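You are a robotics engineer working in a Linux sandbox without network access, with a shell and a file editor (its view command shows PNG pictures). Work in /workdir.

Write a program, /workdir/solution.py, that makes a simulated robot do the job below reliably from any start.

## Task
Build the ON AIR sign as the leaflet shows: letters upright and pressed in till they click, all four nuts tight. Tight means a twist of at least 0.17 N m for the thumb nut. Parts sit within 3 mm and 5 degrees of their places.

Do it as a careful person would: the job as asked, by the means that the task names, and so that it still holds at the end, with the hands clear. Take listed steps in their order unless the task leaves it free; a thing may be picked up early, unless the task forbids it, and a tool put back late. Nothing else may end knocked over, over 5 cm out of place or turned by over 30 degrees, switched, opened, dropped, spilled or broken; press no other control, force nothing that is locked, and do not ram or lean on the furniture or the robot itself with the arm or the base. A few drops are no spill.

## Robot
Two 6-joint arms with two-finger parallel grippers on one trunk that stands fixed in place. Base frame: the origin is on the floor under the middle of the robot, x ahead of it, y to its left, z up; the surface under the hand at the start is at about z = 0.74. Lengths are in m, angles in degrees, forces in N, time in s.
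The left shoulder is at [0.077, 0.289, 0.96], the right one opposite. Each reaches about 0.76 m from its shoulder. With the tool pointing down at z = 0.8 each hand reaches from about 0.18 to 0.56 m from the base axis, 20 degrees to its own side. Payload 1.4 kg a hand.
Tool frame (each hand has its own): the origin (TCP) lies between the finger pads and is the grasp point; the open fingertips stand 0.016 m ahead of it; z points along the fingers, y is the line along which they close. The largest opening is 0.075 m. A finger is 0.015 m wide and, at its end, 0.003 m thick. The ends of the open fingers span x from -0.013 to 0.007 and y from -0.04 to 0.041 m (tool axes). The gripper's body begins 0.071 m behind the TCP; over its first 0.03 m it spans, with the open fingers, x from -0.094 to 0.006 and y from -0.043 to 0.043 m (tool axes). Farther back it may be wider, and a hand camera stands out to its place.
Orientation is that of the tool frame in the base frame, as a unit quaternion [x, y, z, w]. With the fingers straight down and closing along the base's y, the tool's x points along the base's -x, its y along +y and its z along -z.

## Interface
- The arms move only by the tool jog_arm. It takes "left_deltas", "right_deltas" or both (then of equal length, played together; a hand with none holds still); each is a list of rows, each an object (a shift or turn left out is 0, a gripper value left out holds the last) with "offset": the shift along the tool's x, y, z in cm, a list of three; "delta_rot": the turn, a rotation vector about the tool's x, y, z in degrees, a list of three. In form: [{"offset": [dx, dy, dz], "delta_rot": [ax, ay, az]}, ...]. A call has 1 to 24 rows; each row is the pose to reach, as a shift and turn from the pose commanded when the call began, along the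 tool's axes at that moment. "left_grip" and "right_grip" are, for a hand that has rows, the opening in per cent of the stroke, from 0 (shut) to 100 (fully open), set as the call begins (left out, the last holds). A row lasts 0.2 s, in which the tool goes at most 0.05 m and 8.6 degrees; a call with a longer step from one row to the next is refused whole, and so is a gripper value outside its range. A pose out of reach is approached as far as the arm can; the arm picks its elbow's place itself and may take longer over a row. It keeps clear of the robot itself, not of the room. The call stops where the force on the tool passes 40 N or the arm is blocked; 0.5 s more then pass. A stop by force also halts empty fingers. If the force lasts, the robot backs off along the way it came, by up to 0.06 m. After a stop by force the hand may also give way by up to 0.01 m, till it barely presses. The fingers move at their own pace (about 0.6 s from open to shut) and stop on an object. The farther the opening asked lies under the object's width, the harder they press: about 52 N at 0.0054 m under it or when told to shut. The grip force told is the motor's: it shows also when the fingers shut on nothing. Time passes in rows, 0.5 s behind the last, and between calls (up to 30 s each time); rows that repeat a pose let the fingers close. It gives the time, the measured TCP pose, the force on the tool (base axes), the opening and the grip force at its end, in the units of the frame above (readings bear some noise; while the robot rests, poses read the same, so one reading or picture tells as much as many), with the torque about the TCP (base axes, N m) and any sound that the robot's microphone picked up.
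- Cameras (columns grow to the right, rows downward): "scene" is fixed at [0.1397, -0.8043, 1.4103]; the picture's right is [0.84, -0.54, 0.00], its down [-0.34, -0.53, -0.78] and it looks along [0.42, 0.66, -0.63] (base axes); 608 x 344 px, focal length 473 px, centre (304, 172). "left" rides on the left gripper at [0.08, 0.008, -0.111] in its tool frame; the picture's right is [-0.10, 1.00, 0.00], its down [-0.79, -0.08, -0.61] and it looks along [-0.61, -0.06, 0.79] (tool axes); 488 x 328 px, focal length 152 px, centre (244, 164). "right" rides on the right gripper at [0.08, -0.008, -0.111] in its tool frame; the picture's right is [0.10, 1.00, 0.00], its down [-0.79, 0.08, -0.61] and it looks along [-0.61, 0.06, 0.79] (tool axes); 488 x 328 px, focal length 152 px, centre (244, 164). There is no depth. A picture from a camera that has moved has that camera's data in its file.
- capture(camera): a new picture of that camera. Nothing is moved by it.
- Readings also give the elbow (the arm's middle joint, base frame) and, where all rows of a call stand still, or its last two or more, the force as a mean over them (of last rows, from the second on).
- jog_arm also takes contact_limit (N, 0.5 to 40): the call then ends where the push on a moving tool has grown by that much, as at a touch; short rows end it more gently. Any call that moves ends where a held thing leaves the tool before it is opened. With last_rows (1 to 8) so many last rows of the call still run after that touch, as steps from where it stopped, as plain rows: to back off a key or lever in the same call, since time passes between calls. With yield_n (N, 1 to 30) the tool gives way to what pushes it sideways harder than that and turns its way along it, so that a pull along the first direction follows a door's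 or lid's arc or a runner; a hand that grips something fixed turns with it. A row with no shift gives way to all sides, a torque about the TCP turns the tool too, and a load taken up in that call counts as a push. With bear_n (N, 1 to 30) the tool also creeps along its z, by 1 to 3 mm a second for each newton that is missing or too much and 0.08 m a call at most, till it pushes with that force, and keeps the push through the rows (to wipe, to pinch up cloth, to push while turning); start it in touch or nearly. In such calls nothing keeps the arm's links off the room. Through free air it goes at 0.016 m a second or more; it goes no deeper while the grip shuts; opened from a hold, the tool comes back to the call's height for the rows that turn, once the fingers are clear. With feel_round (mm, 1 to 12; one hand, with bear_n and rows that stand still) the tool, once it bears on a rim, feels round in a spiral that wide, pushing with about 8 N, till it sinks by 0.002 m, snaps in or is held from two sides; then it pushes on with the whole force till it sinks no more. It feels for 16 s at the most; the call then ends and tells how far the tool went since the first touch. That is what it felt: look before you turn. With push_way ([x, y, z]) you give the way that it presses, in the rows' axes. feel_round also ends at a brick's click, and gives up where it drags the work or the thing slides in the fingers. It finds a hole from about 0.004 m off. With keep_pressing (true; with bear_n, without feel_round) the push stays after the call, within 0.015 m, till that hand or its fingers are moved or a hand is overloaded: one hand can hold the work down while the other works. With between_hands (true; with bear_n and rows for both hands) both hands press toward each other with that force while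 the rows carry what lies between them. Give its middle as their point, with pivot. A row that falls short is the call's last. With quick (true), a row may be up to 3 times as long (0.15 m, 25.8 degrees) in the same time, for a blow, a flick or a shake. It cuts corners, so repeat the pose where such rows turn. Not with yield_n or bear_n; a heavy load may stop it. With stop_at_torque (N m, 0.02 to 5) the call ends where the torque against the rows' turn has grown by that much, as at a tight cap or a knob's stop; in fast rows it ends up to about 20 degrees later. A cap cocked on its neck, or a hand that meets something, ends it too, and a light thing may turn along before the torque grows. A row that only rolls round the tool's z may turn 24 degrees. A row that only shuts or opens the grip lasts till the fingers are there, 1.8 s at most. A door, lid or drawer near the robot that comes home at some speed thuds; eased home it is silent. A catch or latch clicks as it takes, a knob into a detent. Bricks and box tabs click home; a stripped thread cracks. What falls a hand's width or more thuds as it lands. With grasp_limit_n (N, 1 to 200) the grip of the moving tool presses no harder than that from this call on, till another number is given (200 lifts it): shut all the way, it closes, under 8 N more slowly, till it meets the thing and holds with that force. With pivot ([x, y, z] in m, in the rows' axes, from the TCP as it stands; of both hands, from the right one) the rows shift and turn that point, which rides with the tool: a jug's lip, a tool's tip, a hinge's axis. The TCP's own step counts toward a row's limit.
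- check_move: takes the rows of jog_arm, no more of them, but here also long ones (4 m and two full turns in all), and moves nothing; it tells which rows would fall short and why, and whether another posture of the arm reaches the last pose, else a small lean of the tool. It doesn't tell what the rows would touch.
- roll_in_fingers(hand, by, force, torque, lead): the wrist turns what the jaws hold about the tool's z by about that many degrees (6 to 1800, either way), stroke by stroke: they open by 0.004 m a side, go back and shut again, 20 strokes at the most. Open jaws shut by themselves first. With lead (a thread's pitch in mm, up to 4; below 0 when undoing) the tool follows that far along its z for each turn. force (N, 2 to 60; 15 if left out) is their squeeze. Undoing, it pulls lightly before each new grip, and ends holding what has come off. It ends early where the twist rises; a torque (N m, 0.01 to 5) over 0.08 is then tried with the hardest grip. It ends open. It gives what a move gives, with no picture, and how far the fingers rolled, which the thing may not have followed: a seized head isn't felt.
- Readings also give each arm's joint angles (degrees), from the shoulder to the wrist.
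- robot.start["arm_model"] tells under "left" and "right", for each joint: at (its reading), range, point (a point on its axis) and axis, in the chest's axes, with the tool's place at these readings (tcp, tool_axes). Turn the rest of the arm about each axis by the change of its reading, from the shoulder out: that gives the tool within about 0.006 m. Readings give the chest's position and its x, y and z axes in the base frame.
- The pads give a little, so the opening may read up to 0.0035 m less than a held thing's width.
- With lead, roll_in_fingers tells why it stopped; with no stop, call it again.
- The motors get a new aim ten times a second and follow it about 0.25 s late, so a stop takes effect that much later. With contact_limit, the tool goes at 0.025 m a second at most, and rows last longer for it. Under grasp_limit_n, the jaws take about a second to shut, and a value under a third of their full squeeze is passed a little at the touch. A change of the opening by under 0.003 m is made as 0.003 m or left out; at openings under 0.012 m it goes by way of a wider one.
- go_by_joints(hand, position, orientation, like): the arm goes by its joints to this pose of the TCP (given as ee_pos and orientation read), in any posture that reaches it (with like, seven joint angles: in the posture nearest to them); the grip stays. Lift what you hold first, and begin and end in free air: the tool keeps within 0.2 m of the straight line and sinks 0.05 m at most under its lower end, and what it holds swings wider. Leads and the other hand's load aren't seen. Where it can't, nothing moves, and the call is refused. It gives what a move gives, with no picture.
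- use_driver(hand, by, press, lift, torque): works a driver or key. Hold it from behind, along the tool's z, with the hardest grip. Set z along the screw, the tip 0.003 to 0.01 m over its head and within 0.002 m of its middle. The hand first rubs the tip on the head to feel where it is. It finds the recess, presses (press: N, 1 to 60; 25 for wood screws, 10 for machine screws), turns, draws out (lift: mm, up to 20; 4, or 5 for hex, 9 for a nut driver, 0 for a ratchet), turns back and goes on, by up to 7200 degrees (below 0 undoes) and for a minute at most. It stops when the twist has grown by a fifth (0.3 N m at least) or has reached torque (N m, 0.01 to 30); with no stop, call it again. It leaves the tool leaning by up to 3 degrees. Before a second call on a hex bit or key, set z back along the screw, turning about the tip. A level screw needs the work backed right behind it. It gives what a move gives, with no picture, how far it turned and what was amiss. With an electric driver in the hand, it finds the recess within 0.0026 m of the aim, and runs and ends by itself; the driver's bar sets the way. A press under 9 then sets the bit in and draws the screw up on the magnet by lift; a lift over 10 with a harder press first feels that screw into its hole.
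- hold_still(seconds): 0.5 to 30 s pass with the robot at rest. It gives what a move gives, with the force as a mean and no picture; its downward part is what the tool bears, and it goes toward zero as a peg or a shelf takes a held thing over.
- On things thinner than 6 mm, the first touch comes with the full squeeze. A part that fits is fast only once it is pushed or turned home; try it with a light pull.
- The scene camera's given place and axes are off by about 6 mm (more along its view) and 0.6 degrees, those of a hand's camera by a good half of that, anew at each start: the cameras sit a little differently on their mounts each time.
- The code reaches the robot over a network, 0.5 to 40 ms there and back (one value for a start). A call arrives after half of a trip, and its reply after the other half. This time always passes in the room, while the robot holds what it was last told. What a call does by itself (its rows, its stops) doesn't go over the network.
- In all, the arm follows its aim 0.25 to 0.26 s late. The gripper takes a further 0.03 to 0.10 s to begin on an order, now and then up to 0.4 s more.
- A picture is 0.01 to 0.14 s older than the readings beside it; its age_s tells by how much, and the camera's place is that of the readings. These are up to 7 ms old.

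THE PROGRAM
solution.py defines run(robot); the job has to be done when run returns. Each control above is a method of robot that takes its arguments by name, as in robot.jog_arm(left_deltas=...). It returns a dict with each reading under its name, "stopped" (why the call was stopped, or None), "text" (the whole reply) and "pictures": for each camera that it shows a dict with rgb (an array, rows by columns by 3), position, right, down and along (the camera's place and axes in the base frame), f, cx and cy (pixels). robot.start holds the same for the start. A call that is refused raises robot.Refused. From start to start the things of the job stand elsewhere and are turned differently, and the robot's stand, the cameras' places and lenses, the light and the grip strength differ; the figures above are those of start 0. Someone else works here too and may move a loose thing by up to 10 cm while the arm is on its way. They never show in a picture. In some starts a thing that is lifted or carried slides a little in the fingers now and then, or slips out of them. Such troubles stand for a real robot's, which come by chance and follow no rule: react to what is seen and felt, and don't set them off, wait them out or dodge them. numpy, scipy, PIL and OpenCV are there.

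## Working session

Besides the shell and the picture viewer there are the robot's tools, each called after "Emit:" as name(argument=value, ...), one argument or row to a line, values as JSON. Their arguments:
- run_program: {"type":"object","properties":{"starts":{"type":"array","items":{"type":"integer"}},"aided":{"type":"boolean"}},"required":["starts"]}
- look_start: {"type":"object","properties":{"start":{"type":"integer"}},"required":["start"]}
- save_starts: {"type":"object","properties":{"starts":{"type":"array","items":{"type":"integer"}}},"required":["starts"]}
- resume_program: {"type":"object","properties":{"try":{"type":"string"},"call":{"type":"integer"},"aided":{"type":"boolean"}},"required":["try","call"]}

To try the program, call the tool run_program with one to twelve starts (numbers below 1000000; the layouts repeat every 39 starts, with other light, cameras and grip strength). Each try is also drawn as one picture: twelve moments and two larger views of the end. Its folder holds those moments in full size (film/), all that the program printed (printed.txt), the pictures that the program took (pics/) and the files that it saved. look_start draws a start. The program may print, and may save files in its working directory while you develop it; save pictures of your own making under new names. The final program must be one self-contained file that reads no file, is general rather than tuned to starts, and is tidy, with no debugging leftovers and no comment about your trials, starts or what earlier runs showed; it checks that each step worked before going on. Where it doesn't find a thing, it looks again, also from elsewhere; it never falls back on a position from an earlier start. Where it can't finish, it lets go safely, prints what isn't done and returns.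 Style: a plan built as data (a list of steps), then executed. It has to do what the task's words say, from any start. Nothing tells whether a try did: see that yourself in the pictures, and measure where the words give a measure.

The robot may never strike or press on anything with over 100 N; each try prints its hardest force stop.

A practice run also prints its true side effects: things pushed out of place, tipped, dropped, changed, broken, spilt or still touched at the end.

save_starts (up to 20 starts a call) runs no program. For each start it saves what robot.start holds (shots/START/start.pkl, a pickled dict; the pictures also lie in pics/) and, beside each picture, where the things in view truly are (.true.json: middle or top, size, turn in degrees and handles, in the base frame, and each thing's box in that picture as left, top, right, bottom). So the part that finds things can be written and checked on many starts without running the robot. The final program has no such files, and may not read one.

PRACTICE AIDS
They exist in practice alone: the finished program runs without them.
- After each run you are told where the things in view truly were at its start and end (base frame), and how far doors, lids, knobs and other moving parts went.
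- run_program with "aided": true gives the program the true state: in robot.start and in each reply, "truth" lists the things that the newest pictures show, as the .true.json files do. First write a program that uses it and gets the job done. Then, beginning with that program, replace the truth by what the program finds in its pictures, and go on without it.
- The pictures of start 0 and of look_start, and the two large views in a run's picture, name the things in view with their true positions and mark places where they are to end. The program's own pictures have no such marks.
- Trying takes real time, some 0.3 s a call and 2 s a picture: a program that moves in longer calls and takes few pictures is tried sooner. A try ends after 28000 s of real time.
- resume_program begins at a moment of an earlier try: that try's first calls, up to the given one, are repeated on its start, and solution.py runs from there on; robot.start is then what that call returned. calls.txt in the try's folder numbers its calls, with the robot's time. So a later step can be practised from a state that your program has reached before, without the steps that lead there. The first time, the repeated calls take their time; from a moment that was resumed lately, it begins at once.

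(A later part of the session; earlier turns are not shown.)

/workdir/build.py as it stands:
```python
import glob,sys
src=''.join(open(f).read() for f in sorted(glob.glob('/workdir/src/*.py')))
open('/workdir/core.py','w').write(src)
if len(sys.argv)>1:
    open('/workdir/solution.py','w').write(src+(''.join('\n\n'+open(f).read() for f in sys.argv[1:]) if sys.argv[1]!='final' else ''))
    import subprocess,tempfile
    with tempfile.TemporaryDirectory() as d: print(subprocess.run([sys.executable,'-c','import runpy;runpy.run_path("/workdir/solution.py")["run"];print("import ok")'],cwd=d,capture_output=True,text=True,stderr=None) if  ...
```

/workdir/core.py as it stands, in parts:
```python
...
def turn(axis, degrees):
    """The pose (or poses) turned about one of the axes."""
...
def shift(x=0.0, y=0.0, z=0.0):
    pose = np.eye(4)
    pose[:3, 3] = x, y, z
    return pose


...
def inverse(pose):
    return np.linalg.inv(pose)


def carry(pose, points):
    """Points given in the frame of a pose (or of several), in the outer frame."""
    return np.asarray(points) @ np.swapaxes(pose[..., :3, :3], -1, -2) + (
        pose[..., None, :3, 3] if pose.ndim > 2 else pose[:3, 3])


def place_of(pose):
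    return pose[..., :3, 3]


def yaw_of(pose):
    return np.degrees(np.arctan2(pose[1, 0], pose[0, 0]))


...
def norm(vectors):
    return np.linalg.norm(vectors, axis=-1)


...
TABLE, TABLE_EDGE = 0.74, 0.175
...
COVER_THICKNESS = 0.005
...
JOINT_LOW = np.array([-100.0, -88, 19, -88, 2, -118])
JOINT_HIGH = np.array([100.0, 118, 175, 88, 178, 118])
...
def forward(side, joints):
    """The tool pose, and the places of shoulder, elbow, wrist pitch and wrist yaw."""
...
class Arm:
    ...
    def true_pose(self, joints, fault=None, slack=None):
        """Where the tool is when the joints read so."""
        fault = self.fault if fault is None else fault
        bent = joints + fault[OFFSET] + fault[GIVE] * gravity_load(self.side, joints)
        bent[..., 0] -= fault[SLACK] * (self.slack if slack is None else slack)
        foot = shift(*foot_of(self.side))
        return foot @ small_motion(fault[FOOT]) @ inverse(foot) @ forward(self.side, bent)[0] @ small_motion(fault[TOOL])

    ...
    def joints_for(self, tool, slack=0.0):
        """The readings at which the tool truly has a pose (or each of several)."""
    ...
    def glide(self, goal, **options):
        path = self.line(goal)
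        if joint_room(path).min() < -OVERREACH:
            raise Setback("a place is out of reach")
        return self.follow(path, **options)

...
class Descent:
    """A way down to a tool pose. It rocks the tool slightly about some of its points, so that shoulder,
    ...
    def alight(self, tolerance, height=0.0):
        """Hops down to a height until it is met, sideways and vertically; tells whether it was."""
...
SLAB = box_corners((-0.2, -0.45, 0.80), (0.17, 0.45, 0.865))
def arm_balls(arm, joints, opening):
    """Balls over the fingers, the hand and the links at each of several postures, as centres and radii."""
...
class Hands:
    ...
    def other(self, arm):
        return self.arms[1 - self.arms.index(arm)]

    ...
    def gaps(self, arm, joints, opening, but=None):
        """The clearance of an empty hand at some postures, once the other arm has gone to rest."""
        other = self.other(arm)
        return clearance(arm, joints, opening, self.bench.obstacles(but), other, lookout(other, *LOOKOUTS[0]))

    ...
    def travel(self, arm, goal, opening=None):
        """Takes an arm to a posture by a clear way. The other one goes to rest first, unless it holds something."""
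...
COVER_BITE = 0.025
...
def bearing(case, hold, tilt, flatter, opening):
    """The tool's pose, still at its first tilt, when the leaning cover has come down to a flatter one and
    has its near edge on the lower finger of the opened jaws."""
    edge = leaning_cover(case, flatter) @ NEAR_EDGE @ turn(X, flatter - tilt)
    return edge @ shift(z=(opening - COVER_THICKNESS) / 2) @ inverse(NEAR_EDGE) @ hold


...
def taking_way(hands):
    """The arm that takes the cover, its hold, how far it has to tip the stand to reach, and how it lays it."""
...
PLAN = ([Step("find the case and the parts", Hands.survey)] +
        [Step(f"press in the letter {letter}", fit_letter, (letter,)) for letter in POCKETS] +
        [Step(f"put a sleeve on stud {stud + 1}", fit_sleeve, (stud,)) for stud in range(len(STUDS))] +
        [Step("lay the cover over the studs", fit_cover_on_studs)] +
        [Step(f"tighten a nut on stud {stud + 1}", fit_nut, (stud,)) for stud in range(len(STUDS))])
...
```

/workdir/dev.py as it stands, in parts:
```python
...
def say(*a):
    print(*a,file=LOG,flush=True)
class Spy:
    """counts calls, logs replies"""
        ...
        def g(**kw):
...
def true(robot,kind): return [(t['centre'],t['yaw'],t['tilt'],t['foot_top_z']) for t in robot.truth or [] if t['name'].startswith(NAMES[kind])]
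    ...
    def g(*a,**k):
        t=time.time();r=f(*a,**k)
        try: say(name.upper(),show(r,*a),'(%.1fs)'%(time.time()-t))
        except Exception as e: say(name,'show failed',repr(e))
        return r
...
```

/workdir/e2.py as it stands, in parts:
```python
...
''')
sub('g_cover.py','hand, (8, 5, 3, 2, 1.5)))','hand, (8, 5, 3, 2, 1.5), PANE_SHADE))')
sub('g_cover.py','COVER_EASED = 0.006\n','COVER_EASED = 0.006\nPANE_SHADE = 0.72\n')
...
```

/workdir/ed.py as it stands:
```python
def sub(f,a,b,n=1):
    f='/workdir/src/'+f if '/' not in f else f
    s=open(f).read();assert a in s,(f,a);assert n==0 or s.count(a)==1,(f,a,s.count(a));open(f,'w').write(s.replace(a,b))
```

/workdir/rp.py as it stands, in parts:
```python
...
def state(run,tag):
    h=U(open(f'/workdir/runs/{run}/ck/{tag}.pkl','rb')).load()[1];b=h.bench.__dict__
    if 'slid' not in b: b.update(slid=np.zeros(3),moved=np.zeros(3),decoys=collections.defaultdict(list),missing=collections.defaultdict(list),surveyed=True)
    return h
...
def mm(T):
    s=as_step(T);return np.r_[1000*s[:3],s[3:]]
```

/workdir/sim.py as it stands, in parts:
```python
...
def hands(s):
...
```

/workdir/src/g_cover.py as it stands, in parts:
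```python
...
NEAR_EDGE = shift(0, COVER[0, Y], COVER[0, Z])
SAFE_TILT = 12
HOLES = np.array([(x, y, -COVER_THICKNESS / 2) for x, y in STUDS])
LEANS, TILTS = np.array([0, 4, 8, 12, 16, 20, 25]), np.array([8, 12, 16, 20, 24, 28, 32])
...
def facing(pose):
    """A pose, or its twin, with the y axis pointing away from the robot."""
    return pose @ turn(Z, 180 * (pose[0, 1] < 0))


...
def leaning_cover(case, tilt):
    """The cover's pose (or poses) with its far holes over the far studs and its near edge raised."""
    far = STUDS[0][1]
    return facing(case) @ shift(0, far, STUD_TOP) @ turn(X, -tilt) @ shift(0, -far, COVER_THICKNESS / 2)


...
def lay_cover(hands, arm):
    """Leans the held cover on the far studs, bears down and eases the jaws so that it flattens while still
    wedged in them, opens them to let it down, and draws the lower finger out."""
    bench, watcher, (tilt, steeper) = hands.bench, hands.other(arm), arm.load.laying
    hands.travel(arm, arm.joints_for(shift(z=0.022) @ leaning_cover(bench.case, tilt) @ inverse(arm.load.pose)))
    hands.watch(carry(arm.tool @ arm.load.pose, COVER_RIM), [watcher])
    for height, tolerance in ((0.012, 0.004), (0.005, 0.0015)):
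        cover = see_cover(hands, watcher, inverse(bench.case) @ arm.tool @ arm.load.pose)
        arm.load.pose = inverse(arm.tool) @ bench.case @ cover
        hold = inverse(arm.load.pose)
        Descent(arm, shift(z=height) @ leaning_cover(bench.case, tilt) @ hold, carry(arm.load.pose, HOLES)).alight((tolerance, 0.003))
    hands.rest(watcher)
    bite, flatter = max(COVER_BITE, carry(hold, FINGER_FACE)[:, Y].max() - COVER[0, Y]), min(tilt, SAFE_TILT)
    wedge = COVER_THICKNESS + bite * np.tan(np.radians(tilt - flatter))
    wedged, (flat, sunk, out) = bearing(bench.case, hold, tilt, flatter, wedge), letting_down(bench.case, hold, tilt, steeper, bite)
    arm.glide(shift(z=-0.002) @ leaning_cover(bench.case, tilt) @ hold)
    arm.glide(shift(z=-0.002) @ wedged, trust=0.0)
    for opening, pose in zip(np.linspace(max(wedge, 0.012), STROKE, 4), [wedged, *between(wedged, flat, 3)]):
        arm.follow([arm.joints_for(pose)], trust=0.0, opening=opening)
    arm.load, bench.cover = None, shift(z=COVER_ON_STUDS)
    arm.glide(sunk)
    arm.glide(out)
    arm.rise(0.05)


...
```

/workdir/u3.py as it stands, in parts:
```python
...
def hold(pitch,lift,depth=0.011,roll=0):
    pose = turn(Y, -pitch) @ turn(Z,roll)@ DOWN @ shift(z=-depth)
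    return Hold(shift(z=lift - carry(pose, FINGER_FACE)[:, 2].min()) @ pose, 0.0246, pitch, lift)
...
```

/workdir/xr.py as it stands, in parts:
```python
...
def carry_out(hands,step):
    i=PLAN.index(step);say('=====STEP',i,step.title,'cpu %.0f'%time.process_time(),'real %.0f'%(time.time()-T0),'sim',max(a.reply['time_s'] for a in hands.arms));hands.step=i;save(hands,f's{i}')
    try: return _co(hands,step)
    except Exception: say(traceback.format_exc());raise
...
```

Emit:
run_program(
  starts=[27,12,102,36],
  aided=true,
)

```text
start 27: the program ran to its end; ended at 140 s after 75 calls; force stops 0; side effects: none; picture: runs/082_start27/film.png
truly, at the start (base frame, m): sign case middle [0.367, -0.071, 0.768], turned -90.0 degrees; spacer sleeve middle [0.515, -0.233, 0.75], turned 10.0 degrees; spacer sleeve middle [0.304, -0.287, 0.75], turned -121.0 degrees; spacer sleeve middle [0.4, -0.428, 0.75], turned 0.0 degrees; spacer sleeve middle [0.268, -0.34, 0.75], turned 142.0 degrees; clear cover middle [0.499, -0.012, 0.802], turned -88.0 degrees; red letter tile middle [0.378, 0.413, 0.749], turned 106.0 degrees; orange letter tile middle [0.578, 0.12, 0.749], turned -12.0 degrees; yellow letter tile middle [0.403, 0.277, 0.749], turned 89.0 degrees; green letter tile middle [0.24, 0.181, 0.749], turned -24.0 degrees; blue letter tile middle [0.314, 0.315, 0.749], turned -2.0 degrees; thumb nut middle [0.246, -0.238, 0.747], turned -124.0 degrees; thumb nut middle [0.345, -0.369, 0.747], turned 157.0 degrees; thumb nut middle [0.504, -0.486, 0.747], turned -121.0 degrees; thumb nut middle [0.4, -0.348, 0.747], turned 10.0 degrees; cover stand middle [0.499, -0.012, 0.752], turned -88.0 degrees
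truly, at the end (base frame, m): sign case middle [0.367, -0.071, 0.768], turned -90.0 degrees; spacer sleeve middle [0.541, -0.226, 0.75], turned 9.0 degrees; spacer sleeve middle [0.304, -0.287, 0.75], turned -121.0 degrees; spacer sleeve middle [0.4, -0.428, 0.75], turned 0.0 degrees; spacer sleeve middle [0.268, -0.34, 0.75], turned 142.0 degrees; clear cover middle [0.418, -0.076, 0.763], turned -73.0 degrees; orange letter tile middle [0.578, 0.12, 0.749], turned -12.0 degrees; yellow letter tile middle [0.403, 0.277, 0.749], turned 89.0 degrees; green letter tile middle [0.24, 0.181, 0.749], turned -24.0 degrees; blue letter tile middle [0.314, 0.315, 0.749], turned -2.0 degrees; thumb nut middle [0.246, -0.238, 0.747], turned -124.0 degrees; thumb nut middle [0.345, -0.369, 0.747], turned 157.0 degrees; thumb nut middle [0.504, -0.486, 0.747], turned -121.0 degrees; thumb nut middle [0.4, -0.348, 0.747], turned 10.0 degrees; cover stand middle [0.501, -0.009, 0.752], turned -82.0 degrees
left [28, 12] [  0. -47.  -0.  30. 110. 110.]
w 4.8 F [-0.2  0.5 -0.5] T 0.02 [-0.  9. 75.] yaw 0 tilt 27 tool [ -2. -16.  96.]
w 4.8 F [0.9 0.4 3.3] T -0.02 [-0. 10. 72.] yaw 0 tilt 24 tool [ -2. -17.  89.]
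w 14.8 F [ 0.7  0.1 -2.4] T -0.01 [-0.  9. 67.] yaw 1 tilt 15 tool [ -3. -21.  83.]
w 34.9 F [ 0.  -0.3 -1. ] T 0.01 [ 2.  9. 65.] yaw 2 tilt 10 tool [  1. -20.  86.]
w 54.7 F [-0.3  0.2  0.2] T 0.03 [ 5. 51. 23.] yaw 17 tilt 0 tool [  4. -14.  94.]
w 74.8 F [ 0.5 -1.3 -1.5] T 0.0 [ 5. 51. 23.] yaw 17 tilt 0 tool [  3. -10.  96.]
w 74.8 F [-0.9  0.3 -0.1] T 0.0 [ 5. 51. 23.] yaw 17 tilt 0 tool [ -0. -11.  85.]
w 74.8 F [ 1.3  0.4 -1. ] T 0.03 [ 5. 51. 23.] yaw 17 tilt 0 tool [ -1. -34.  79.]
w 74.8 F [ 0.  -0.1 -1.1] T 0.01 [ 5. 51. 23.] yaw 17 tilt 0 tool [ -0. -36. 130.]

start 12: the program ran to its end; ended at 140 s after 75 calls; force stops 0; side effects: none; picture: runs/082_start12/film.png
truly, at the start (base frame, m): sign case middle [0.371, -0.068, 0.768], turned 88.0 degrees; spacer sleeve middle [0.463, -0.325, 0.75], turned -172.0 degrees; spacer sleeve middle [0.307, -0.3, 0.75], turned -87.0 degrees; spacer sleeve middle [0.239, -0.229, 0.75], turned -99.0 degrees; spacer sleeve middle [0.438, -0.402, 0.75], turned 150.0 degrees; clear cover middle [0.515, -0.098, 0.802], turned -97.0 degrees; red letter tile middle [0.354, 0.322, 0.749], turned -82.0 degrees; orange letter tile middle [0.49, 0.29, 0.749], turned -71.0 degrees; yellow letter tile middle [0.577, 0.143, 0.749], turned -179.0 degrees; green letter tile middle [0.271, 0.185, 0.749], turned -136.0 degrees; blue letter tile middle [0.398, 0.179, 0.749], turned -131.0 degrees; thumb nut middle [0.299, -0.412, 0.747], turned 66.0 degrees; thumb nut middle [0.227, -0.176, 0.747], turned 7.0 degrees; thumb nut middle [0.24, -0.276, 0.747], turned -127.0 degrees; thumb nut middle [0.357, -0.462, 0.747], turned -31.0 degrees; cover stand middle [0.515, -0.098, 0.752], turned -97.0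 degrees
truly, at the end (base frame, m): sign case middle [0.371, -0.067, 0.768], turned 88.0 degrees; spacer sleeve middle [0.463, -0.325, 0.75], turned -172.0 degrees; spacer sleeve middle [0.307, -0.3, 0.75], turned -87.0 degrees; spacer sleeve middle [0.239, -0.229, 0.75], turned -99.0 degrees; spacer sleeve middle [0.438, -0.402, 0.75], turned 150.0 degrees; clear cover middle [0.374, -0.067, 0.785], turned -92.0 degrees; red letter tile middle [0.354, 0.322, 0.749], turned -82.0 degrees; orange letter tile middle [0.49, 0.29, 0.749], turned -71.0 degrees; yellow letter tile middle [0.577, 0.143, 0.749], turned -179.0 degrees; blue letter tile middle [0.398, 0.179, 0.749], turned -131.0 degrees; thumb nut middle [0.299, -0.412, 0.747], turned 66.0 degrees; thumb nut middle [0.227, -0.176, 0.747], turned 7.0 degrees; thumb nut middle [0.24, -0.276, 0.747], turned -127.0 degrees; thumb nut middle [0.357, -0.462, 0.747], turned -31.0 degrees; cover stand middle [0.513, -0.098, 0.752], turned -97.0 degrees; sign leaflet middle [0.714, -0.257, 0.873], turned -82.0 degrees
right [28, 12] [  0. -47.  -0. -89. -16.  16.]
w 4.6 F [-3.   0.6  1.2] T -0.29 [-0.  6. 73.] yaw 0 tilt 28 tool [  0. -24.  90.]
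w 4.6 F [-5.  -3.6  4.8] T 0.46 [-0.  4. 69.] yaw 0 tilt 25 tool [ -0. -27.  84.]
w 14.7 F [ 0.5 -0.5 -1.7] T -0.06 [-0.  3. 60.] yaw 0 tilt 22 tool [ -3. -27.  76.]
w 35.0 F [-1.1  0.7 -4.1] T 0.01 [-1.  3. 50.] yaw 0 tilt 22 tool [ -3. -26.  77.]
w 55.0 F [-1.8  0.  -1.7] T -0.03 [-0.  3. 45.] yaw 0 tilt 22 tool [ -5. -22.  81.]
w 75.0 F [0.6 0.2 0. ] T 0.0 [-0.  3. 45.] yaw 0 tilt 22 tool [ -5. -13.  87.]
w 75.0 F [-0.3 -0.3  1.4] T -0.02 [-0.  3. 45.] yaw 0 tilt 22 tool [ -6. -13.  83.]
w 75.0 F [ 0.5 -0.6 -1. ] T 0.01 [-0.  3. 45.] yaw 0 tilt 22 tool [  1. -45.  74.]
w 75.0 F [0.7 0.2 0.1] T -0.02 [-0.  3. 45.] yaw 0 tilt 22 tool [  1. -47. 124.]

start 102: the program ran to its end; ended at 140 s after 77 calls; force stops 0; side effects: none; picture: runs/082_start102/film.png
truly, at the start (base frame, m): sign case middle [0.318, 0.069, 0.768], turned 73.0 degrees; spacer sleeve middle [0.441, -0.266, 0.75], turned -24.0 degrees; spacer sleeve middle [0.274, -0.433, 0.75], turned 8.0 degrees; spacer sleeve middle [0.367, -0.161, 0.75], turned 85.0 degrees; spacer sleeve middle [0.291, -0.254, 0.75], turned 25.0 degrees; clear cover middle [0.478, 0.006, 0.802], turned -90.0 degrees; red letter tile middle [0.317, 0.34, 0.749], turned 53.0 degrees; orange letter tile middle [0.562, 0.178, 0.749], turned 122.0 degrees; yellow letter tile middle [0.601, 0.279, 0.749], turned 160.0 degrees; green letter tile middle [0.396, 0.331, 0.749], turned 15.0 degrees; blue letter tile middle [0.204, 0.309, 0.749], turned -115.0 degrees; thumb nut middle [0.422, -0.445, 0.747], turned -17.0 degrees; thumb nut middle [0.538, -0.15, 0.747], turned 164.0 degrees; thumb nut middle [0.531, -0.259, 0.747], turned -69.0 degrees; thumb nut middle [0.533, -0.196, 0.747], turned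 1.0 degrees; cover stand middle [0.478, 0.006, 0.752], turned -90.0 degrees
truly, at the end (base frame, m): sign case middle [0.318, 0.069, 0.768], turned 73.0 degrees; spacer sleeve middle [0.441, -0.266, 0.75], turned -24.0 degrees; spacer sleeve middle [0.274, -0.433, 0.75], turned 8.0 degrees; spacer sleeve middle [0.367, -0.161, 0.75], turned 85.0 degrees; spacer sleeve middle [0.291, -0.254, 0.75], turned 25.0 degrees; clear cover middle [0.32, 0.069, 0.786], turned -107.0 degrees; red letter tile middle [0.317, 0.34, 0.749], turned 53.0 degrees; orange letter tile middle [0.562, 0.178, 0.749], turned 122.0 degrees; yellow letter tile middle [0.601, 0.279, 0.749], turned 160.0 degrees; green letter tile middle [0.396, 0.331, 0.749], turned 15.0 degrees; blue letter tile middle [0.204, 0.309, 0.749], turned -115.0 degrees; thumb nut middle [0.422, -0.445, 0.747], turned -17.0 degrees; thumb nut middle [0.538, -0.15, 0.747], turned 164.0 degrees; thumb nut middle [0.531, -0.259, 0.747], turned -69.0 degrees; thumb nut middle [0.533, -0.196, 0.747], turned 1.0 degrees; cover stand middle [0.471, 0.008, 0.752], turned -90.0 degrees
left [28, 12] [-80. -46.  -0. -88.  24. -24.]
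w 4.6 F [-0.9 -0.3 -2.8] T 0.01 [-1.  7. 74.] yaw 0 tilt 27 tool [-85. -21.  97.]
w 4.6 F [-1.2  4.2 10.7] T 0.57 [ 0.  3. 68.] yaw 0 tilt 24 tool [-84. -26.  88.]
w 12.8 F [0.2 0.8 1. ] T -0.03 [-1.  2. 56.] yaw 0 tilt 22 tool [-82. -32.  81.]
w 34.1 F [-3.3  2.7 -3.8] T -0.05 [-1.  2. 46.] yaw 0 tilt 22 tool [-83. -30.  82.]
w 54.4 F [-1.7  1.7 -3.3] T 0.0 [-1.  2. 46.] yaw 0 tilt 22 tool [-83. -24.  90.]
w 75.0 F [-0.7  0.3 -2.1] T 0.0 [-1.  2. 46.] yaw 0 tilt 22 tool [-84. -15.  97.]
w 75.0 F [-0.7 -0.6 -0.2] T -0.02 [-1.  2. 46.] yaw 0 tilt 22 tool [-83. -15.  86.]
w 75.0 F [0.2 0.  0.5] T -0.01 [-1.  2. 46.] yaw 0 tilt 22 tool [-85. -36.  81.]
w 75.0 F [ 0.3  0.  -0.3] T -0.04 [-1.  2. 46.] yaw 0 tilt 22 tool [-84. -38. 131.]

start 36: the program ran to its end; ended at 141 s after 75 calls; force stops 0; side effects: none; picture: runs/082_start36/film.png
truly, at the start (base frame, m): sign case middle [0.355, -0.203, 0.768], turned -98.0 degrees; spacer sleeve middle [0.496, -0.333, 0.75], turned -46.0 degrees; spacer sleeve middle [0.475, -0.45, 0.75], turned 70.0 degrees; spacer sleeve middle [0.272, -0.421, 0.75], turned -114.0 degrees; spacer sleeve middle [0.522, -0.491, 0.75], turned 39.0 degrees; clear cover middle [0.497, -0.109, 0.802], turned -94.0 degrees; red letter tile middle [0.46, 0.29, 0.749], turned -46.0 degrees; orange letter tile middle [0.273, 0.213, 0.749], turned 42.0 degrees; yellow letter tile middle [0.572, 0.111, 0.749], turned 33.0 degrees; green letter tile middle [0.363, 0.134, 0.749], turned 142.0 degrees; blue letter tile middle [0.492, 0.141, 0.749], turned 129.0 degrees; thumb nut middle [0.552, -0.341, 0.747], turned -92.0 degrees; thumb nut middle [0.388, -0.506, 0.747], turned 103.0 degrees; thumb nut middle [0.519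, -0.427, 0.747], turned -112.0 degrees; thumb nut middle [0.344, -0.421, 0.747], turned 168.0 degrees; cover stand middle [0.497, -0.109, 0.752], turned -94.0 degrees
truly, at the end (base frame, m): sign case middle [0.355, -0.203, 0.768], turned -98.0 degrees; spacer sleeve middle [0.496, -0.333, 0.75], turned -46.0 degrees; spacer sleeve middle [0.475, -0.45, 0.75], turned 70.0 degrees; spacer sleeve middle [0.272, -0.421, 0.75], turned -114.0 degrees; spacer sleeve middle [0.522, -0.491, 0.75], turned 39.0 degrees; clear cover middle [0.358, -0.203, 0.785], turned -98.0 degrees; red letter tile middle [0.46, 0.29, 0.749], turned -46.0 degrees; yellow letter tile middle [0.572, 0.111, 0.749], turned 33.0 degrees; green letter tile middle [0.363, 0.134, 0.749], turned 142.0 degrees; blue letter tile middle [0.492, 0.141, 0.749], turned 129.0 degrees; thumb nut middle [0.552, -0.341, 0.747], turned -92.0 degrees; thumb nut middle [0.388, -0.506, 0.747], turned 103.0 degrees; thumb nut middle [0.519, -0.427, 0.747], turned -112.0 degrees; thumb nut middle [0.344, -0.421, 0.747], turned 168.0 degrees; cover stand middle [0.495, -0.108, 0.752], turned -94.0 degrees; sign leaflet middle [0.701, -0.245, 0.873], turned -95.0 degrees
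right [28, 12] [-40. -47.   0. -90.  -8.   8.]
w 4.8 F [-0.7  0.9 -0.9] T -0.13 [ 0.  6. 73.] yaw 0 tilt 28 tool [-46. -27.  92.]
w 4.8 F [-4.7 -3.1  4.1] T 0.58 [-1.  4. 68.] yaw 0 tilt 25 tool [-46. -30.  84.]
w 13.7 F [-0.1  0.3 -0.4] T -0.03 [-0.  3. 58.] yaw 0 tilt 22 tool [-45. -31.  77.]
w 34.0 F [-2.  -0.7 -2.5] T 0.01 [-0.  3. 48.] yaw 0 tilt 22 tool [-45. -30.  78.]
w 55.1 F [-1.4  1.1 -2.5] T 0.01 [-0.  3. 45.] yaw 0 tilt 22 tool [-47. -25.  83.]
w 75.1 F [-1.5 -0.5 -1. ] T 0.02 [-0.  3. 45.] yaw 0 tilt 22 tool [-51. -18.  91.]
w 75.1 F [-1.2  0.3  0.7] T 0.02 [-0.  3. 45.] yaw 0 tilt 22 tool [-47. -19.  80.]
w 75.1 F [ 0.1  0.8 -2.1] T 0.0 [-0.  3. 45.] yaw 0 tilt 22 tool [-48. -43.  79.]
w 75.1 F [-0.3 -0.2 -0.2] T -0.01 [-0.  3. 45.] yaw 0 tilt 22 tool [-47. -45. 127.]
```

```bash
cd /workdir && cat u11.py; sed -n 250,291p src/a_geometry.py; cat rp.py; ls runs | tail -70 | tr '\n' ' '
```

```text
from rp import *
import sys
np.set_printoptions(precision=1,suppress=True,linewidth=200)
for run in sys.argv[1:]:
  h=state(run,'s10');h.mishaps=[]
  holds,hold_costs=cover_holds();print(run)
  for arm in h.arms:
    pinched = tipped_cover(h.bench.stand, LEANS)[:, None] @ holds
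    met = pinched.copy();met[..., :3, 3] = place_of(pinched[0])
    take = cover_costs(h, arm, met, COVER_OPENING) + (LEANS[:, None] / 6) ** 1.5
    take += 0.5 * strain(arm.joints_for(shift(-0.006, 0, 0.025) @ met))
    u = np.flatnonzero(np.isfinite(take.min(axis=0)))
    if not len(u): continue
    costs, tilts, steepers = laying_ways(h, arm, holds[u])
    for x in np.unique(holds[u,0,3].round(3)):
        m=np.flatnonzero(holds[u,0,3].round(3)==x);tot=(costs+take.min(axis=0)[u]+hold_costs[u])[m];i=m[tot.argmin()]
        if np.isfinite(tot.min()): print(' ',arm.name,x,'total %.1f lay %.1f take %.1f hold %.1f'%(tot.min(),costs[i],take.min(axis=0)[u][i],hold_costs[u][i]),'tilt',tilts[i],steepers[i])
    """How awkward postures are; infinite where they cannot be taken."""
    room = joint_room(joints)
    cost = np.clip(10 - room, 0, 10) * 0.3 + np.clip(50 - joints[..., 2], 0, 50) ** 2 * 0.008 + np.abs(joints[..., 5]) / 200
    return np.where(room > 2, cost, np.inf)


def gravity_load(side, joints):
    """The torque of the arm's own weight on each joint, roughly."""
    tool, links = forward(side, joints)
    shoulder, elbow, pitch, yaw = np.moveaxis(links, -2, 0)
    middles = [(shoulder + elbow) / 2, (elbow + pitch) / 2, (pitch + yaw) / 2, yaw + 0.06 * tool[..., :3, 2]]
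    weights = [11.8, 9.8, 3.9, 8.8]
    heading = turn(Z, -side * np.asarray(joints)[..., 0])
    outward, across = heading[..., :3, 0], heading[..., :3, 1]
    load = np.zeros(np.shape(joints))
    for joint, pivot in enumerate((shoulder, elbow, pitch)):
        lever = sum(w * (middle - pivot) for w, middle in zip(weights[joint:], middles[joint:]))
        load[..., joint + 1] = (lever * outward).sum(-1)
    yaw_axis = np.cross(across, (pitch - yaw) / norm(WRIST))
    load[..., 4] = side * (np.cross(middles[3] - yaw, (0, 0, -weights[3])) * yaw_axis).sum(-1)
    return load


def camera_mount(side):
    """Where the hand camera is meant to sit in the tool frame."""
    right, down, ahead = (-0.0973 * side, 0.9953, 0), (-0.787, -0.0768 * side, -0.6122), (-0.6094, -0.0598 * side, 0.7906)
    return frame(Rotation.from_matrix(np.array([right, down, ahead]).T).as_matrix(), (0.0803, 0.0079 * side, -0.1106))


# A finger's outline in the tool frame, with y counted outward from its gripping face.
FINGER_FRONT = np.array([(5.9, 3.5, 10), (6.2, 4.7, 2), (5.2, 7.4, -9), (6.5, 8.9, -17), (6.0, 14.5, -29),
                         (6.0, 20.8, -44)]) / 1000
FINGER_BACK = np.array([(-6.3, 0.2, 14), (-11.7, 0.2, 8), (-18.4, 0.2, 0), (-29.4, 1.0, -12),
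                        (-39.8, 1.7, -23.5)]) / 1000
FINGER = np.array([(-8, 0, 17), (5, 0, 17), (-8, 3, 17), (5, 3, 17), (6, 22, -43), (6, 26, -71), (6, 0, -71),
                   (-94, 0, -71), (-94, 26, -71)]) / 1000
GRIPPER_BODY = box_corners((-0.094, -0.043, -0.101), (0.007, 0.043, -0.060))


def on_finger(points, sign, opening):
    """Points of a finger's outline in the tool frame, for the finger on one side."""
    return (points + (0, opening / 2, 0)) * (1, sign, 1)
"""replay: h,arm,view=look(run,k)"""
import pickle,glob,core,dbg,numpy as np,cv2
from core import *
from PIL import Image
class U(pickle.Unpickler):
    def persistent_load(s,n): return getattr(core,n)
def state(run,tag):
    h=U(open(f'/workdir/runs/{run}/ck/{tag}.pkl','rb')).load()[1];b=h.bench.__dict__
    if 'slid' not in b: b.update(slid=np.zeros(3),moved=np.zeros(3),decoys=collections.defaultdict(list),missing=collections.defaultdict(list),surveyed=True)
    return h
def look(run,k):
    h=state(run,k);f=[x for x in sorted(glob.glob(f'/workdir/runs/{run}/pics/*.png'),key=lambda x:int(x.split('/')[-1].split('_')[0])) if '/000_' not in x][k-1-len(glob.glob(f'/workdir/runs/{run}/ck/[0-9]*.pkl'))]
    arm=h.arms[h.cam=='right'];p=dict(h.meta,rgb=np.array(Image.open(f).convert('RGB')))
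    v=View(p,arm.tool@arm.mount,arm.tool,arm.opening,arm.joints,arm.slack);v.raw=p["rgb"]
    return h,arm,v
def mm(T):
    s=as_step(T);return np.r_[1000*s[:3],s[3:]]
068_start37 068_start38 069_start40 069_start64 069_start67 069_start69 069_start70 069_start71 069_start75 069_start76 070_start78 070_start79 070_start80 070_start81 070_start82 070_start83 070_start84 070_start85 070_start86 070_start87 070_start88 070_start89 071_start100 071_start101 071_start90 071_start91 071_start92 071_start93 071_start94 071_start95 071_start96 071_start97 071_start98 071_start99 072_start91 073_start91 074_start91 075_start91 076_start91 077_start91 078_start91 079_start102 079_start103 079_start104 079_start105 079_start106 079_start107 079_start108 079_start117 079_start118 079_start127 079_start130 079_start134 080_start102 081_start102 081_start12 081_start15 081_start16 081_start18 081_start2 081_start24 081_start27 081_start32 081_start36 081_start4 081_start5 082_start102 082_start12 082_start27 082_start36 
```

```bash
cd /workdir && python3 build.py >/dev/null && cat > u13.py <<'E'
from rp import *
import sys
np.set_printoptions(precision=0,suppress=True,linewidth=200)
seen=set()
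for run in sorted(glob.glob('runs/07[019]*')+glob.glob('runs/081*'))[::-1]:
  run=run[5:];L=int(run.split('start')[1])%39
  if L in seen: continue
  try: h=state(run,'s10')
  except Exception: continue
  seen.add(L);h.mishaps=[]
  arm,hold,lean,(tilt,steeper)=taking_way(h);case=h.bench.case;o=[]
  for fl in (tilt,min(12,tilt),0):
    w=COVER_THICKNESS+COVER_BITE*np.tan(np.radians(tilt-fl));T=bearing(case,hold,tilt,fl,w);j=arm.joints_for(T)
    room=np.minimum(j-JOINT_LOW,JOINT_HIGH-j);o.append('%d: room %.0f (j%d) gap %.0f'%(fl,room.min(),room.argmin(),1000*h.gaps(arm,j[None],w,'cover')[0]))
  print(L,arm.name,tilt,steeper,'x %.0f'%(1000*hold[0,3]),*o)
E
python3 u13.py 2>&1 | sort -k3,3n | tail -40
```

```text
25 left 8 12 x 0 8: room 15 (j3) gap 11 8: room 15 (j3) gap 11 0: room 14 (j3) gap 7
14 left 16 12 x -60 16: room 10 (j3) gap 20 12: room 9 (j3) gap 20 0: room 7 (j3) gap 13
20 right 16 0 x 80 16: room 12 (j3) gap 20 12: room 11 (j3) gap 20 0: room 8 (j3) gap 13
1 left 20 12 x 20 20: room 19 (j4) gap 8 12: room 19 (j4) gap 4 0: room 19 (j4) gap 3
10 right 20 0 x -20 20: room 15 (j5) gap 20 12: room 13 (j3) gap 20 0: room 9 (j3) gap 15
13 right 20 12 x 20 20: room 11 (j3) gap 20 12: room 8 (j3) gap 20 0: room 5 (j3) gap 11
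19 right 20 12 x 60 20: room 10 (j3) gap 20 12: room 8 (j3) gap 20 0: room 5 (j3) gap 11
21 left 20 12 x -80 20: room 7 (j3) gap 20 12: room 4 (j3) gap 20 0: room 2 (j3) gap 11
23 left 20 12 x -40 20: room 10 (j3) gap 13 12: room 8 (j3) gap 3 0: room 5 (j3) gap -9
26 left 20 12 x -80 20: room 9 (j3) gap 20 12: room 6 (j3) gap 20 0: room 4 (j3) gap 12
29 right 20 12 x -20 20: room 29 (j3) gap 9 12: room 27 (j3) gap 3 0: room 25 (j3) gap -13
3 left 20 12 x -20 20: room 24 (j3) gap 13 12: room 22 (j3) gap 3 0: room 19 (j3) gap -12
6 left 20 0 x -20 20: room 9 (j5) gap 20 12: room 9 (j3) gap 20 0: room 6 (j3) gap 11
7 right 20 12 x 20 20: room 15 (j3) gap 14 12: room 13 (j3) gap 4 0: room 10 (j3) gap -8
9 right 20 12 x 0 20: room 13 (j3) gap 13 12: room 10 (j3) gap 3 0: room 6 (j3) gap -12
0 right 24 12 x 0 24: room 13 (j3) gap 20 12: room 8 (j3) gap 20 0: room 5 (j3) gap 10
11 left 24 12 x -40 24: room 19 (j3) gap 11 12: room 14 (j3) gap -1 0: room 11 (j3) gap -13
15 right 24 12 x 20 24: room 12 (j3) gap 20 12: room 7 (j3) gap 7 0: room 3 (j3) gap -9
16 left 24 12 x -20 24: room 13 (j3) gap 20 12: room 9 (j3) gap 6 0: room 5 (j3) gap -10
17 left 24 12 x 0 24: room 11 (j3) gap 20 12: room 7 (j3) gap 20 0: room 3 (j3) gap 11
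18 right 24 12 x 0 24: room 20 (j3) gap 20 12: room 15 (j3) gap 9 0: room 11 (j3) gap -2
22 right 24 12 x 0 24: room 22 (j3) gap 17 12: room 18 (j3) gap 3 0: room 15 (j3) gap -6
28 left 24 12 x -20 24: room 31 (j0) gap 20 12: room 30 (j0) gap 5 0: room 30 (j0) gap -7
8 left 24 12 x 0 24: room 29 (j0) gap 16 12: room 28 (j0) gap -0 0: room 28 (j0) gap -16
12 right 28 12 x 0 28: room 21 (j2) gap 18 12: room 20 (j2) gap -3 0: room 21 (j2) gap -18
24 left 28 12 x -80 28: room 5 (j2) gap 17 12: room 3 (j3) gap -4 0: room -3 (j3) gap -14
27 left 28 12 x 0 28: room 31 (j0) gap 18 12: room 30 (j0) gap -2 0: room 29 (j0) gap -18
32 right 28 12 x 0 28: room 25 (j4) gap 12 12: room 25 (j4) gap -8 0: room 25 (j4) gap -15
36 right 28 12 x -40 28: room 11 (j2) gap 15 12: room 10 (j2) gap -6 0: room 11 (j2) gap -17
4 left 28 12 x -20 28: room 27 (j2) gap 17 12: room 27 (j2) gap -4 0: room 27 (j2) gap -16
2 right 32 12 x 0 32: room 31 (j2) gap 20 12: room 30 (j2) gap 0 0: room 30 (j2) gap -12
5 right 32 12 x 0 32: room 29 (j2) gap 20 12: room 28 (j2) gap -2 0: room 28 (j2) gap -15
```

```bash
cd /workdir && sed -n 1,100p src/e_route.py
```

```text
# ---------------------------------------------------------------------------------------------
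# Keeping the arms clear of things, and choosing how to hold a part
# ---------------------------------------------------------------------------------------------

def finger_balls():
    """Balls (x, y, z, radius) over a finger, with y counted outward from its gripping face."""
    balls = []
    for z, back, thickness in ((17, -4, 3), (9, -11, 3.6), (1, -18, 5), (-8, -26, 7.5), (-18, -35, 10),
                               (-30, -47, 15), (-42, -64, 20), (-55, -87, 22)):
        for x in np.linspace(back, 6, min(int((6 - back) / 9) + 2, 8)):
            balls += [(x, y, z, 1.5 + 0.05 * (17 - z)) for y in (0, thickness)]
    return np.array(balls) / 1000


FINGER_BALLS = finger_balls()
HAND_BALLS = np.array([(x, y, z, 12) for x in (-88, -66, -44, -22, 0) for y in (-36, -12, 12, 36) for z in (-76, -94)] +
                      [(-44, 0, z, 36) for z in (-115, -140, -166)] +
                      [(10, 0, -125, 16), (35, 0, -122, 16), (58, 0, -120, 16), (85, 0, -117, 27)]) / 1000
HULL_BALLS = np.array([(-15, 0, -20, 45), (-44, 0, -86, 65), (-44, 0, -150, 42), (20, 0, -122, 30), (85, 0, -117, 42)]) / 1000
FINGER_FACE = FINGER_BALLS[FINGER_BALLS[:, 1] == 0, :3]
LIMB_RADIUS = 0.04
FINGER_SKIM, LEAST_LIFT = 0.003, 0.0035
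SLAB = box_corners((-0.2, -0.45, 0.80), (0.17, 0.45, 0.865))


def arm_balls(arm, joints, opening):
    """Balls over the fingers, the hand and the links at each of several postures, as centres and radii."""
    tool = arm.true_pose(joints)
    ideal, links = forward(arm.side, joints)
    shoulder, elbow, pitch, yaw = np.moveaxis(carry(tool @ inverse(ideal), links), 1, 0)
    motor = np.cross(pitch - yaw, turn(Z, -arm.side * joints[:, 0])[:, :3, 1])
    hand = np.vstack([np.c_[on_finger(FINGER_BALLS[:, :3], sign, opening), FINGER_BALLS[:, 3]] for sign in (-1, 1)] + [HAND_BALLS])
    limbs = [yaw - 0.55 * motor] + [pitch + share * (elbow - pitch) for share in (0, 0.2, 0.4, 0.6, 0.8, 1)]
    centres = np.concatenate([carry(tool, hand[:, :3]), np.stack(limbs, axis=1)], axis=1)
    return centres, np.r_[hand[:, 3], np.full(len(limbs), LIMB_RADIUS)], np.linspace(shoulder, elbow, 6, axis=1)


def clearance(arm, joints, opening, obstacles, other, other_joints, load=None):
    """The least gap at each posture between the arm (with the points of its load, in the tool frame) and
    the table, the obstacles and the rest of the robot. Gaps over 0.02 m are not told apart."""
    centres, radii, upper_arm = arm_balls(arm, joints, opening)
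    limbs, bulky = radii == LIMB_RADIUS, (radii > 0.015) & (radii < LIMB_RADIUS)
    hull, neighbour = (np.concatenate([carry(each.true_pose(postures), HULL_BALLS[:, :3]), balls[:, limbs]], axis=1) for each, postures, balls in
                       ((arm, joints, centres), (other, other_joints[None], arm_balls(other, other_joints[None], 0)[0])))
    sizes = np.r_[HULL_BALLS[:, 3], radii[limbs]]
    gaps = np.minimum((norm(hull[:, :, None] - neighbour) - sizes[:, None] - sizes).min(axis=(1, 2)) - 0.01,
                      (norm(centres[:, bulky, None] - upper_arm[:, None]).min(axis=2) - radii[bulky]).min(axis=1) - 0.05)
    centres[:, radii < 0.01, 2] += FINGER_SKIM
    if load is not None:
        centres, radii = np.concatenate([centres, carry(arm.true_pose(joints), load)], axis=1), np.r_[radii, np.zeros(len(load))]
    lowest = centres[..., 2] - radii
    gaps = np.minimum(gaps, lowest.min(axis=1) - TABLE).clip(max=0.02)

    def keep_off(corners, rows, columns, local):
        outside = np.maximum(corners[0] - local, local - corners[-1])
        np.minimum.at(gaps, rows, norm(outside.clip(0)) + outside.max(axis=1).clip(max=0) - radii[columns])

    for pose, corners in obstacles:
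        low, high = carry(pose, corners).min(axis=0) - 0.02, carry(pose, corners).max(axis=0) + 0.02
        rows, columns = np.nonzero((lowest < high[2]) & (centres[..., 0] + radii > low[0]) & (centres[..., 0] - radii < high[0]))
        keep_off(corners, rows, columns, carry(inverse(pose), centres[rows, columns]))
    as_read = carry(forward(arm.side, joints)[0] @ inverse(arm.true_pose(joints)), centres)
    rows, columns = np.nonzero(as_read[..., 0] - radii < SLAB[-1, 0] + 0.02)
    keep_off(SLAB, rows, columns, as_read[rows, columns])
    return gaps


def route(arm, goal, gaps_at):
    """The lowest clear way to a posture: up, across and down. None if there is none."""
    best, best_margin = None, -0.008
    clear = arm.tool[2, 3] + 0.02 * (gaps_at(arm.joints[None])[0] < 0.006)
    for level in TABLE + np.array([0.045, 0.065, 0.085, 0.11, 0.135, 0.16, 0.19, 0.22]):
        up, down = arm.way_up(arm.joints, max(level, clear)), arm.way_up(goal, level)[::-1]
        across = np.linspace(up[-1], down[0], 2 + int(np.abs(down[0] - up[-1]).max() / 1.5))
        path = np.vstack([up, across, down])
        places = place_of(forward(arm.side, path)[0])
        gaps, gone = gaps_at(path), np.r_[0, np.cumsum(norm(np.diff(places, axis=0)))]
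        wanted = np.minimum(gaps[0] + 0.2 * (gone - 0.04).clip(0), gaps[-1] + 0.2 * (gone[-1] - gone - 0.04).clip(0))
        margin = (gaps - (wanted - 0.002).clip(max=0.016)).min()
        if margin > best_margin + 0.001:
            best, best_margin = np.vstack([up[2::2], up[-1], down[0], down[::-2][::-1]]), margin
        if margin >= 0:
            break
    return best


@dataclass(frozen=True, eq=False)
class Hold:
    """A way to hold a part: the tool's pose in the part's frame, the part's width between the fingers,
    the tool's pitch, and the height of the fingertips above the part's foot."""
    pose: np.ndarray
    width: float
    pitch: float
    lift: float


PITCHES = (0, -5, 5, -10, 10, -17, 17, -25, 25, -33, 33, -40, 40, 46, 49)
```

```bash
cd /workdir && cat > u14.py <<'E'
from rp import *
import sys
np.set_printoptions(precision=0,suppress=True,linewidth=200)
for run in ['081_start5','081_start27','081_start24','081_start32','081_start36','070_start86','071_start101']:
  h=state(run,'s10');h.mishaps=[]
  arm,hold,lean,(tilt,steeper)=taking_way(h);case=h.bench.case;print(run,arm.name,tilt,steeper,mm(hold))
  for fl in (tilt,min(12,tilt),0):
    w=COVER_THICKNESS+COVER_BITE*np.tan(np.radians(tilt-fl));T=bearing(case,hold,tilt,fl,w);j=arm.joints_for(T)
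    c,r,_=arm_balls(arm,j[None],w);c=c[0];low=c[:,2]-r-TABLE
    ar=carry(forward(arm.side,j)[0]@inverse(arm.true_pose(j)),c);out=np.maximum(SLAB[0]-ar,ar-SLAB[-1]);g=norm(out.clip(0))+out.max(1).clip(max=0)-r
    print('  ',fl,j,'gap %.0f'%(1000*h.gaps(arm,j[None],w,'cover')[0]),'table %.0f r %.0f'%(1000*low.min(),1000*r[low.argmin()]),'slab %.0f r %.0f'%(1000*g.min(),1000*r[g.argmin()]),1000*ar[g.argmin()])
E
python3 u14.py 2>&1 | tail -40
```

```text
081_start5 right 32 12 [  0. -46.   0. -90.  -0.  -0.]
   32 [ 69.  17. 146. -21. 141. -38.] gap 20 table 87 r 2 slab 22 r 12 [202. -12. 876.]
   12 [ 71.  23. 147. -26. 142. -36.] gap -2 table 58 r 2 slab -2 r 36 [192. -40. 890.]
   0 [ 71.  27. 147. -31. 143. -36.] gap -15 table 40 r 2 slab -15 r 36 [170. -42. 886.]
081_start27 left 28 12 [  0. -47.   0.  30. 110. 110.]
   28 [ 69.  34. 133. -49. 123. -55.] gap 18 table 83 r 2 slab 18 r 36 [203. -37. 908.]
   12 [ 70.  38. 133. -53. 124. -55.] gap -2 table 60 r 2 slab -2 r 36 [176. -24. 898.]
   0 [ 71.  42. 133. -56. 124. -55.] gap -18 table 41 r 2 slab -18 r 36 [175. -24. 882.]
081_start24 left 28 12 [-80. -46.   0. -88.  24. -24.]
   28 [ -1.  32. 170. -75.  45.  80.] gap 17 table 64 r 12 slab 17 r 27 [189. 178. 905.]
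   12 [ -2.  43. 169. -85.  44.  80.] gap -4 table 44 r 12 slab -4 r 27 [183. 180. 884.]
   0 [ -2.  51. 168. -91.  44.  80.] gap -14 table 28 r 12 slab -14 r 27 [182. 180. 869.]
081_start32 right 28 12 [  0. -46.   0. -89.  16. -16.]
   28 [ 64.  33. 124.  21. 153. -13.] gap 12 table 73 r 12 slab 12 r 36 [199. -17. 903.]
   12 [ 65.  37. 124.  20. 153. -11.] gap -8 table 53 r 12 slab -8 r 36 [192. -17. 883.]
   0 [ 65.  40. 124.  17. 153. -10.] gap -15 table 37 r 12 slab -15 r 36 [191. -16. 867.]
081_start36 right 28 12 [-40. -47.   0. -90.  -8.   8.]
   28 [ 58.  16. 164. -51. 136. -48.] gap 15 table 83 r 2 slab 15 r 36 [ 194. -123.  909.]
   12 [ 59.  24. 165. -58. 138. -46.] gap -6 table 60 r 2 slab -6 r 36 [ 187. -122.  889.]
   0 [ 60.  31. 164. -64. 138. -46.] gap -17 table 41 r 2 slab -17 r 36 [ 187. -122.  873.]
070_start86 left 24 12 [  0. -47.   0.  21. 116. 116.]
   24 [ 71.  40. 122. -45. 134. -56.] gap 16 table 77 r 12 slab 16 r 36 [184. -70. 915.]
   12 [ 72.  43. 122. -48. 135. -56.] gap -0 table 61 r 2 slab -0 r 36 [179. -70. 900.]
   0 [ 72.  46. 121. -51. 135. -55.] gap -16 table 43 r 2 slab -16 r 36 [178. -70. 884.]
071_start101 left 20 12 [-40. -47.   0.  30. 110. 110.]
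   20 [ 56.  41. 141. -78. 112. -72.] gap 13 table 64 r 12 slab 13 r 40 [197. 100. 911.]
   12 [ 56.  44. 141. -80. 112. -72.] gap 3 table 54 r 12 slab 3 r 40 [195. 100. 901.]
   0 [ 56.  48. 140. -83. 112. -72.] gap -9 table 38 r 12 slab -9 r 40 [194. 100. 885.]
```

```bash
cd /workdir && python3 - <<'E'
from ed import sub
sub('g_cover.py','''    """Leans the held cover on the far studs, bears down and eases the jaws so that it flattens while still
    wedged in them, opens them to let it down, and draws the lower finger out."""
    bench, watcher, (tilt, steeper) = hands.bench, hands.other(arm), arm.load.laying
    hands.travel(arm, arm.joints_for(shift(z=0.022) @ leaning_cover(bench.case, tilt) @ inverse(arm.load.pose)))''',
'''    """Leans the held cover on the far studs a little short, and bears down so that it slides until they catch its
    holes. Eases the jaws so that it flattens while wedged in them, opens them, and draws the lower finger out."""
    bench, watcher, (tilt, steeper) = hands.bench, hands.other(arm), arm.load.laying

    def leaning(height):
        short = shift(*-LEAN_SHORT * facing(bench.case)[:2, Y], height)
        return short @ leaning_cover(bench.case, tilt) @ inverse(arm.load.pose)

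    hands.travel(arm, arm.joints_for(leaning(0.022)))''')
sub('g_cover.py','''        hold = inverse(arm.load.pose)
        Descent(arm, shift(z=height) @ leaning_cover(bench.case, tilt) @ hold, carry(arm.load.pose, HOLES)).alight((tolerance, 0.003))
    hands.rest(watcher)
''','''        Descent(arm, leaning(height), carry(arm.load.pose, HOLES)).alight((tolerance, 0.003))
    hands.rest(watcher)
    hold = inverse(arm.load.pose)
''')
sub('g_cover.py','''    arm.glide(shift(z=-0.002) @ leaning_cover(bench.case, tilt) @ hold)
    arm.glide(shift(z=-0.002) @ wedged, trust=0.0)
''','''    arm.glide(leaning(-0.002))
    arm.glide(shift(z=-0.002) @ wedged, trust=0.0, pace=0.06)
''')
sub('g_cover.py','SAFE_TILT = 12\n','SAFE_TILT, LEAN_SHORT = 12, 0.0025\n')
E
cat > x11.py <<'E'
_send=Arm.send
TR=[]
def send(arm,*a,**k):
    r=_send(arm,*a,**k)
    if TR and arm is TR[0] and TR[2]:
        rb=arm.robot;t=rb.r.capture(camera='scene')['truth'];rb.truth=t;rb.n+=1
        c=true(rb,'case');t=true(rb,'cover')
        if c and t:
            c,t=c[0],t[0];C=shift(*c[0][:2],TABLE)@turn(Z,yaw_of(facing(TR[1].bench.case)))
            say('TRACE w %.1f F'%(1000*arm.opening),arm.force.round(1),'T',arm.twist,(1000*carry(inverse(C),t[0])).round(),'yaw %.0f'%((t[1]-c[1]+90)%180-90),'tilt',180-t[2],'tool',(1000*carry(inverse(C),place_of(arm.tool))).round())
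    return r
Arm.send=send
_rest=Hands.rest
def rest(h,arm):
    _rest(h,arm)
    if TR and TR[3]: TR[2]=1
Hands.rest=rest
_sc2=see_cover
def see_cover(*a):
    if TR: TR[3]=1
    return _sc2(*a)
_lc=lay_cover
def lay_cover(h,arm):
    say('TRACE',arm.name,[int(a) for a in arm.load.laying],mm(inverse(arm.load.pose)).round());TR[:]=[arm,h,0,0];_lc(h,arm);TR.clear()
def run(robot):
    h=Hands(Spy(robot))
    for i in (0,6,7,8,9,10): carry_out(h,PLAN[i])
E
python3 build.py dev.py xc.py xr.py x11.py
```

```text
import ok
```

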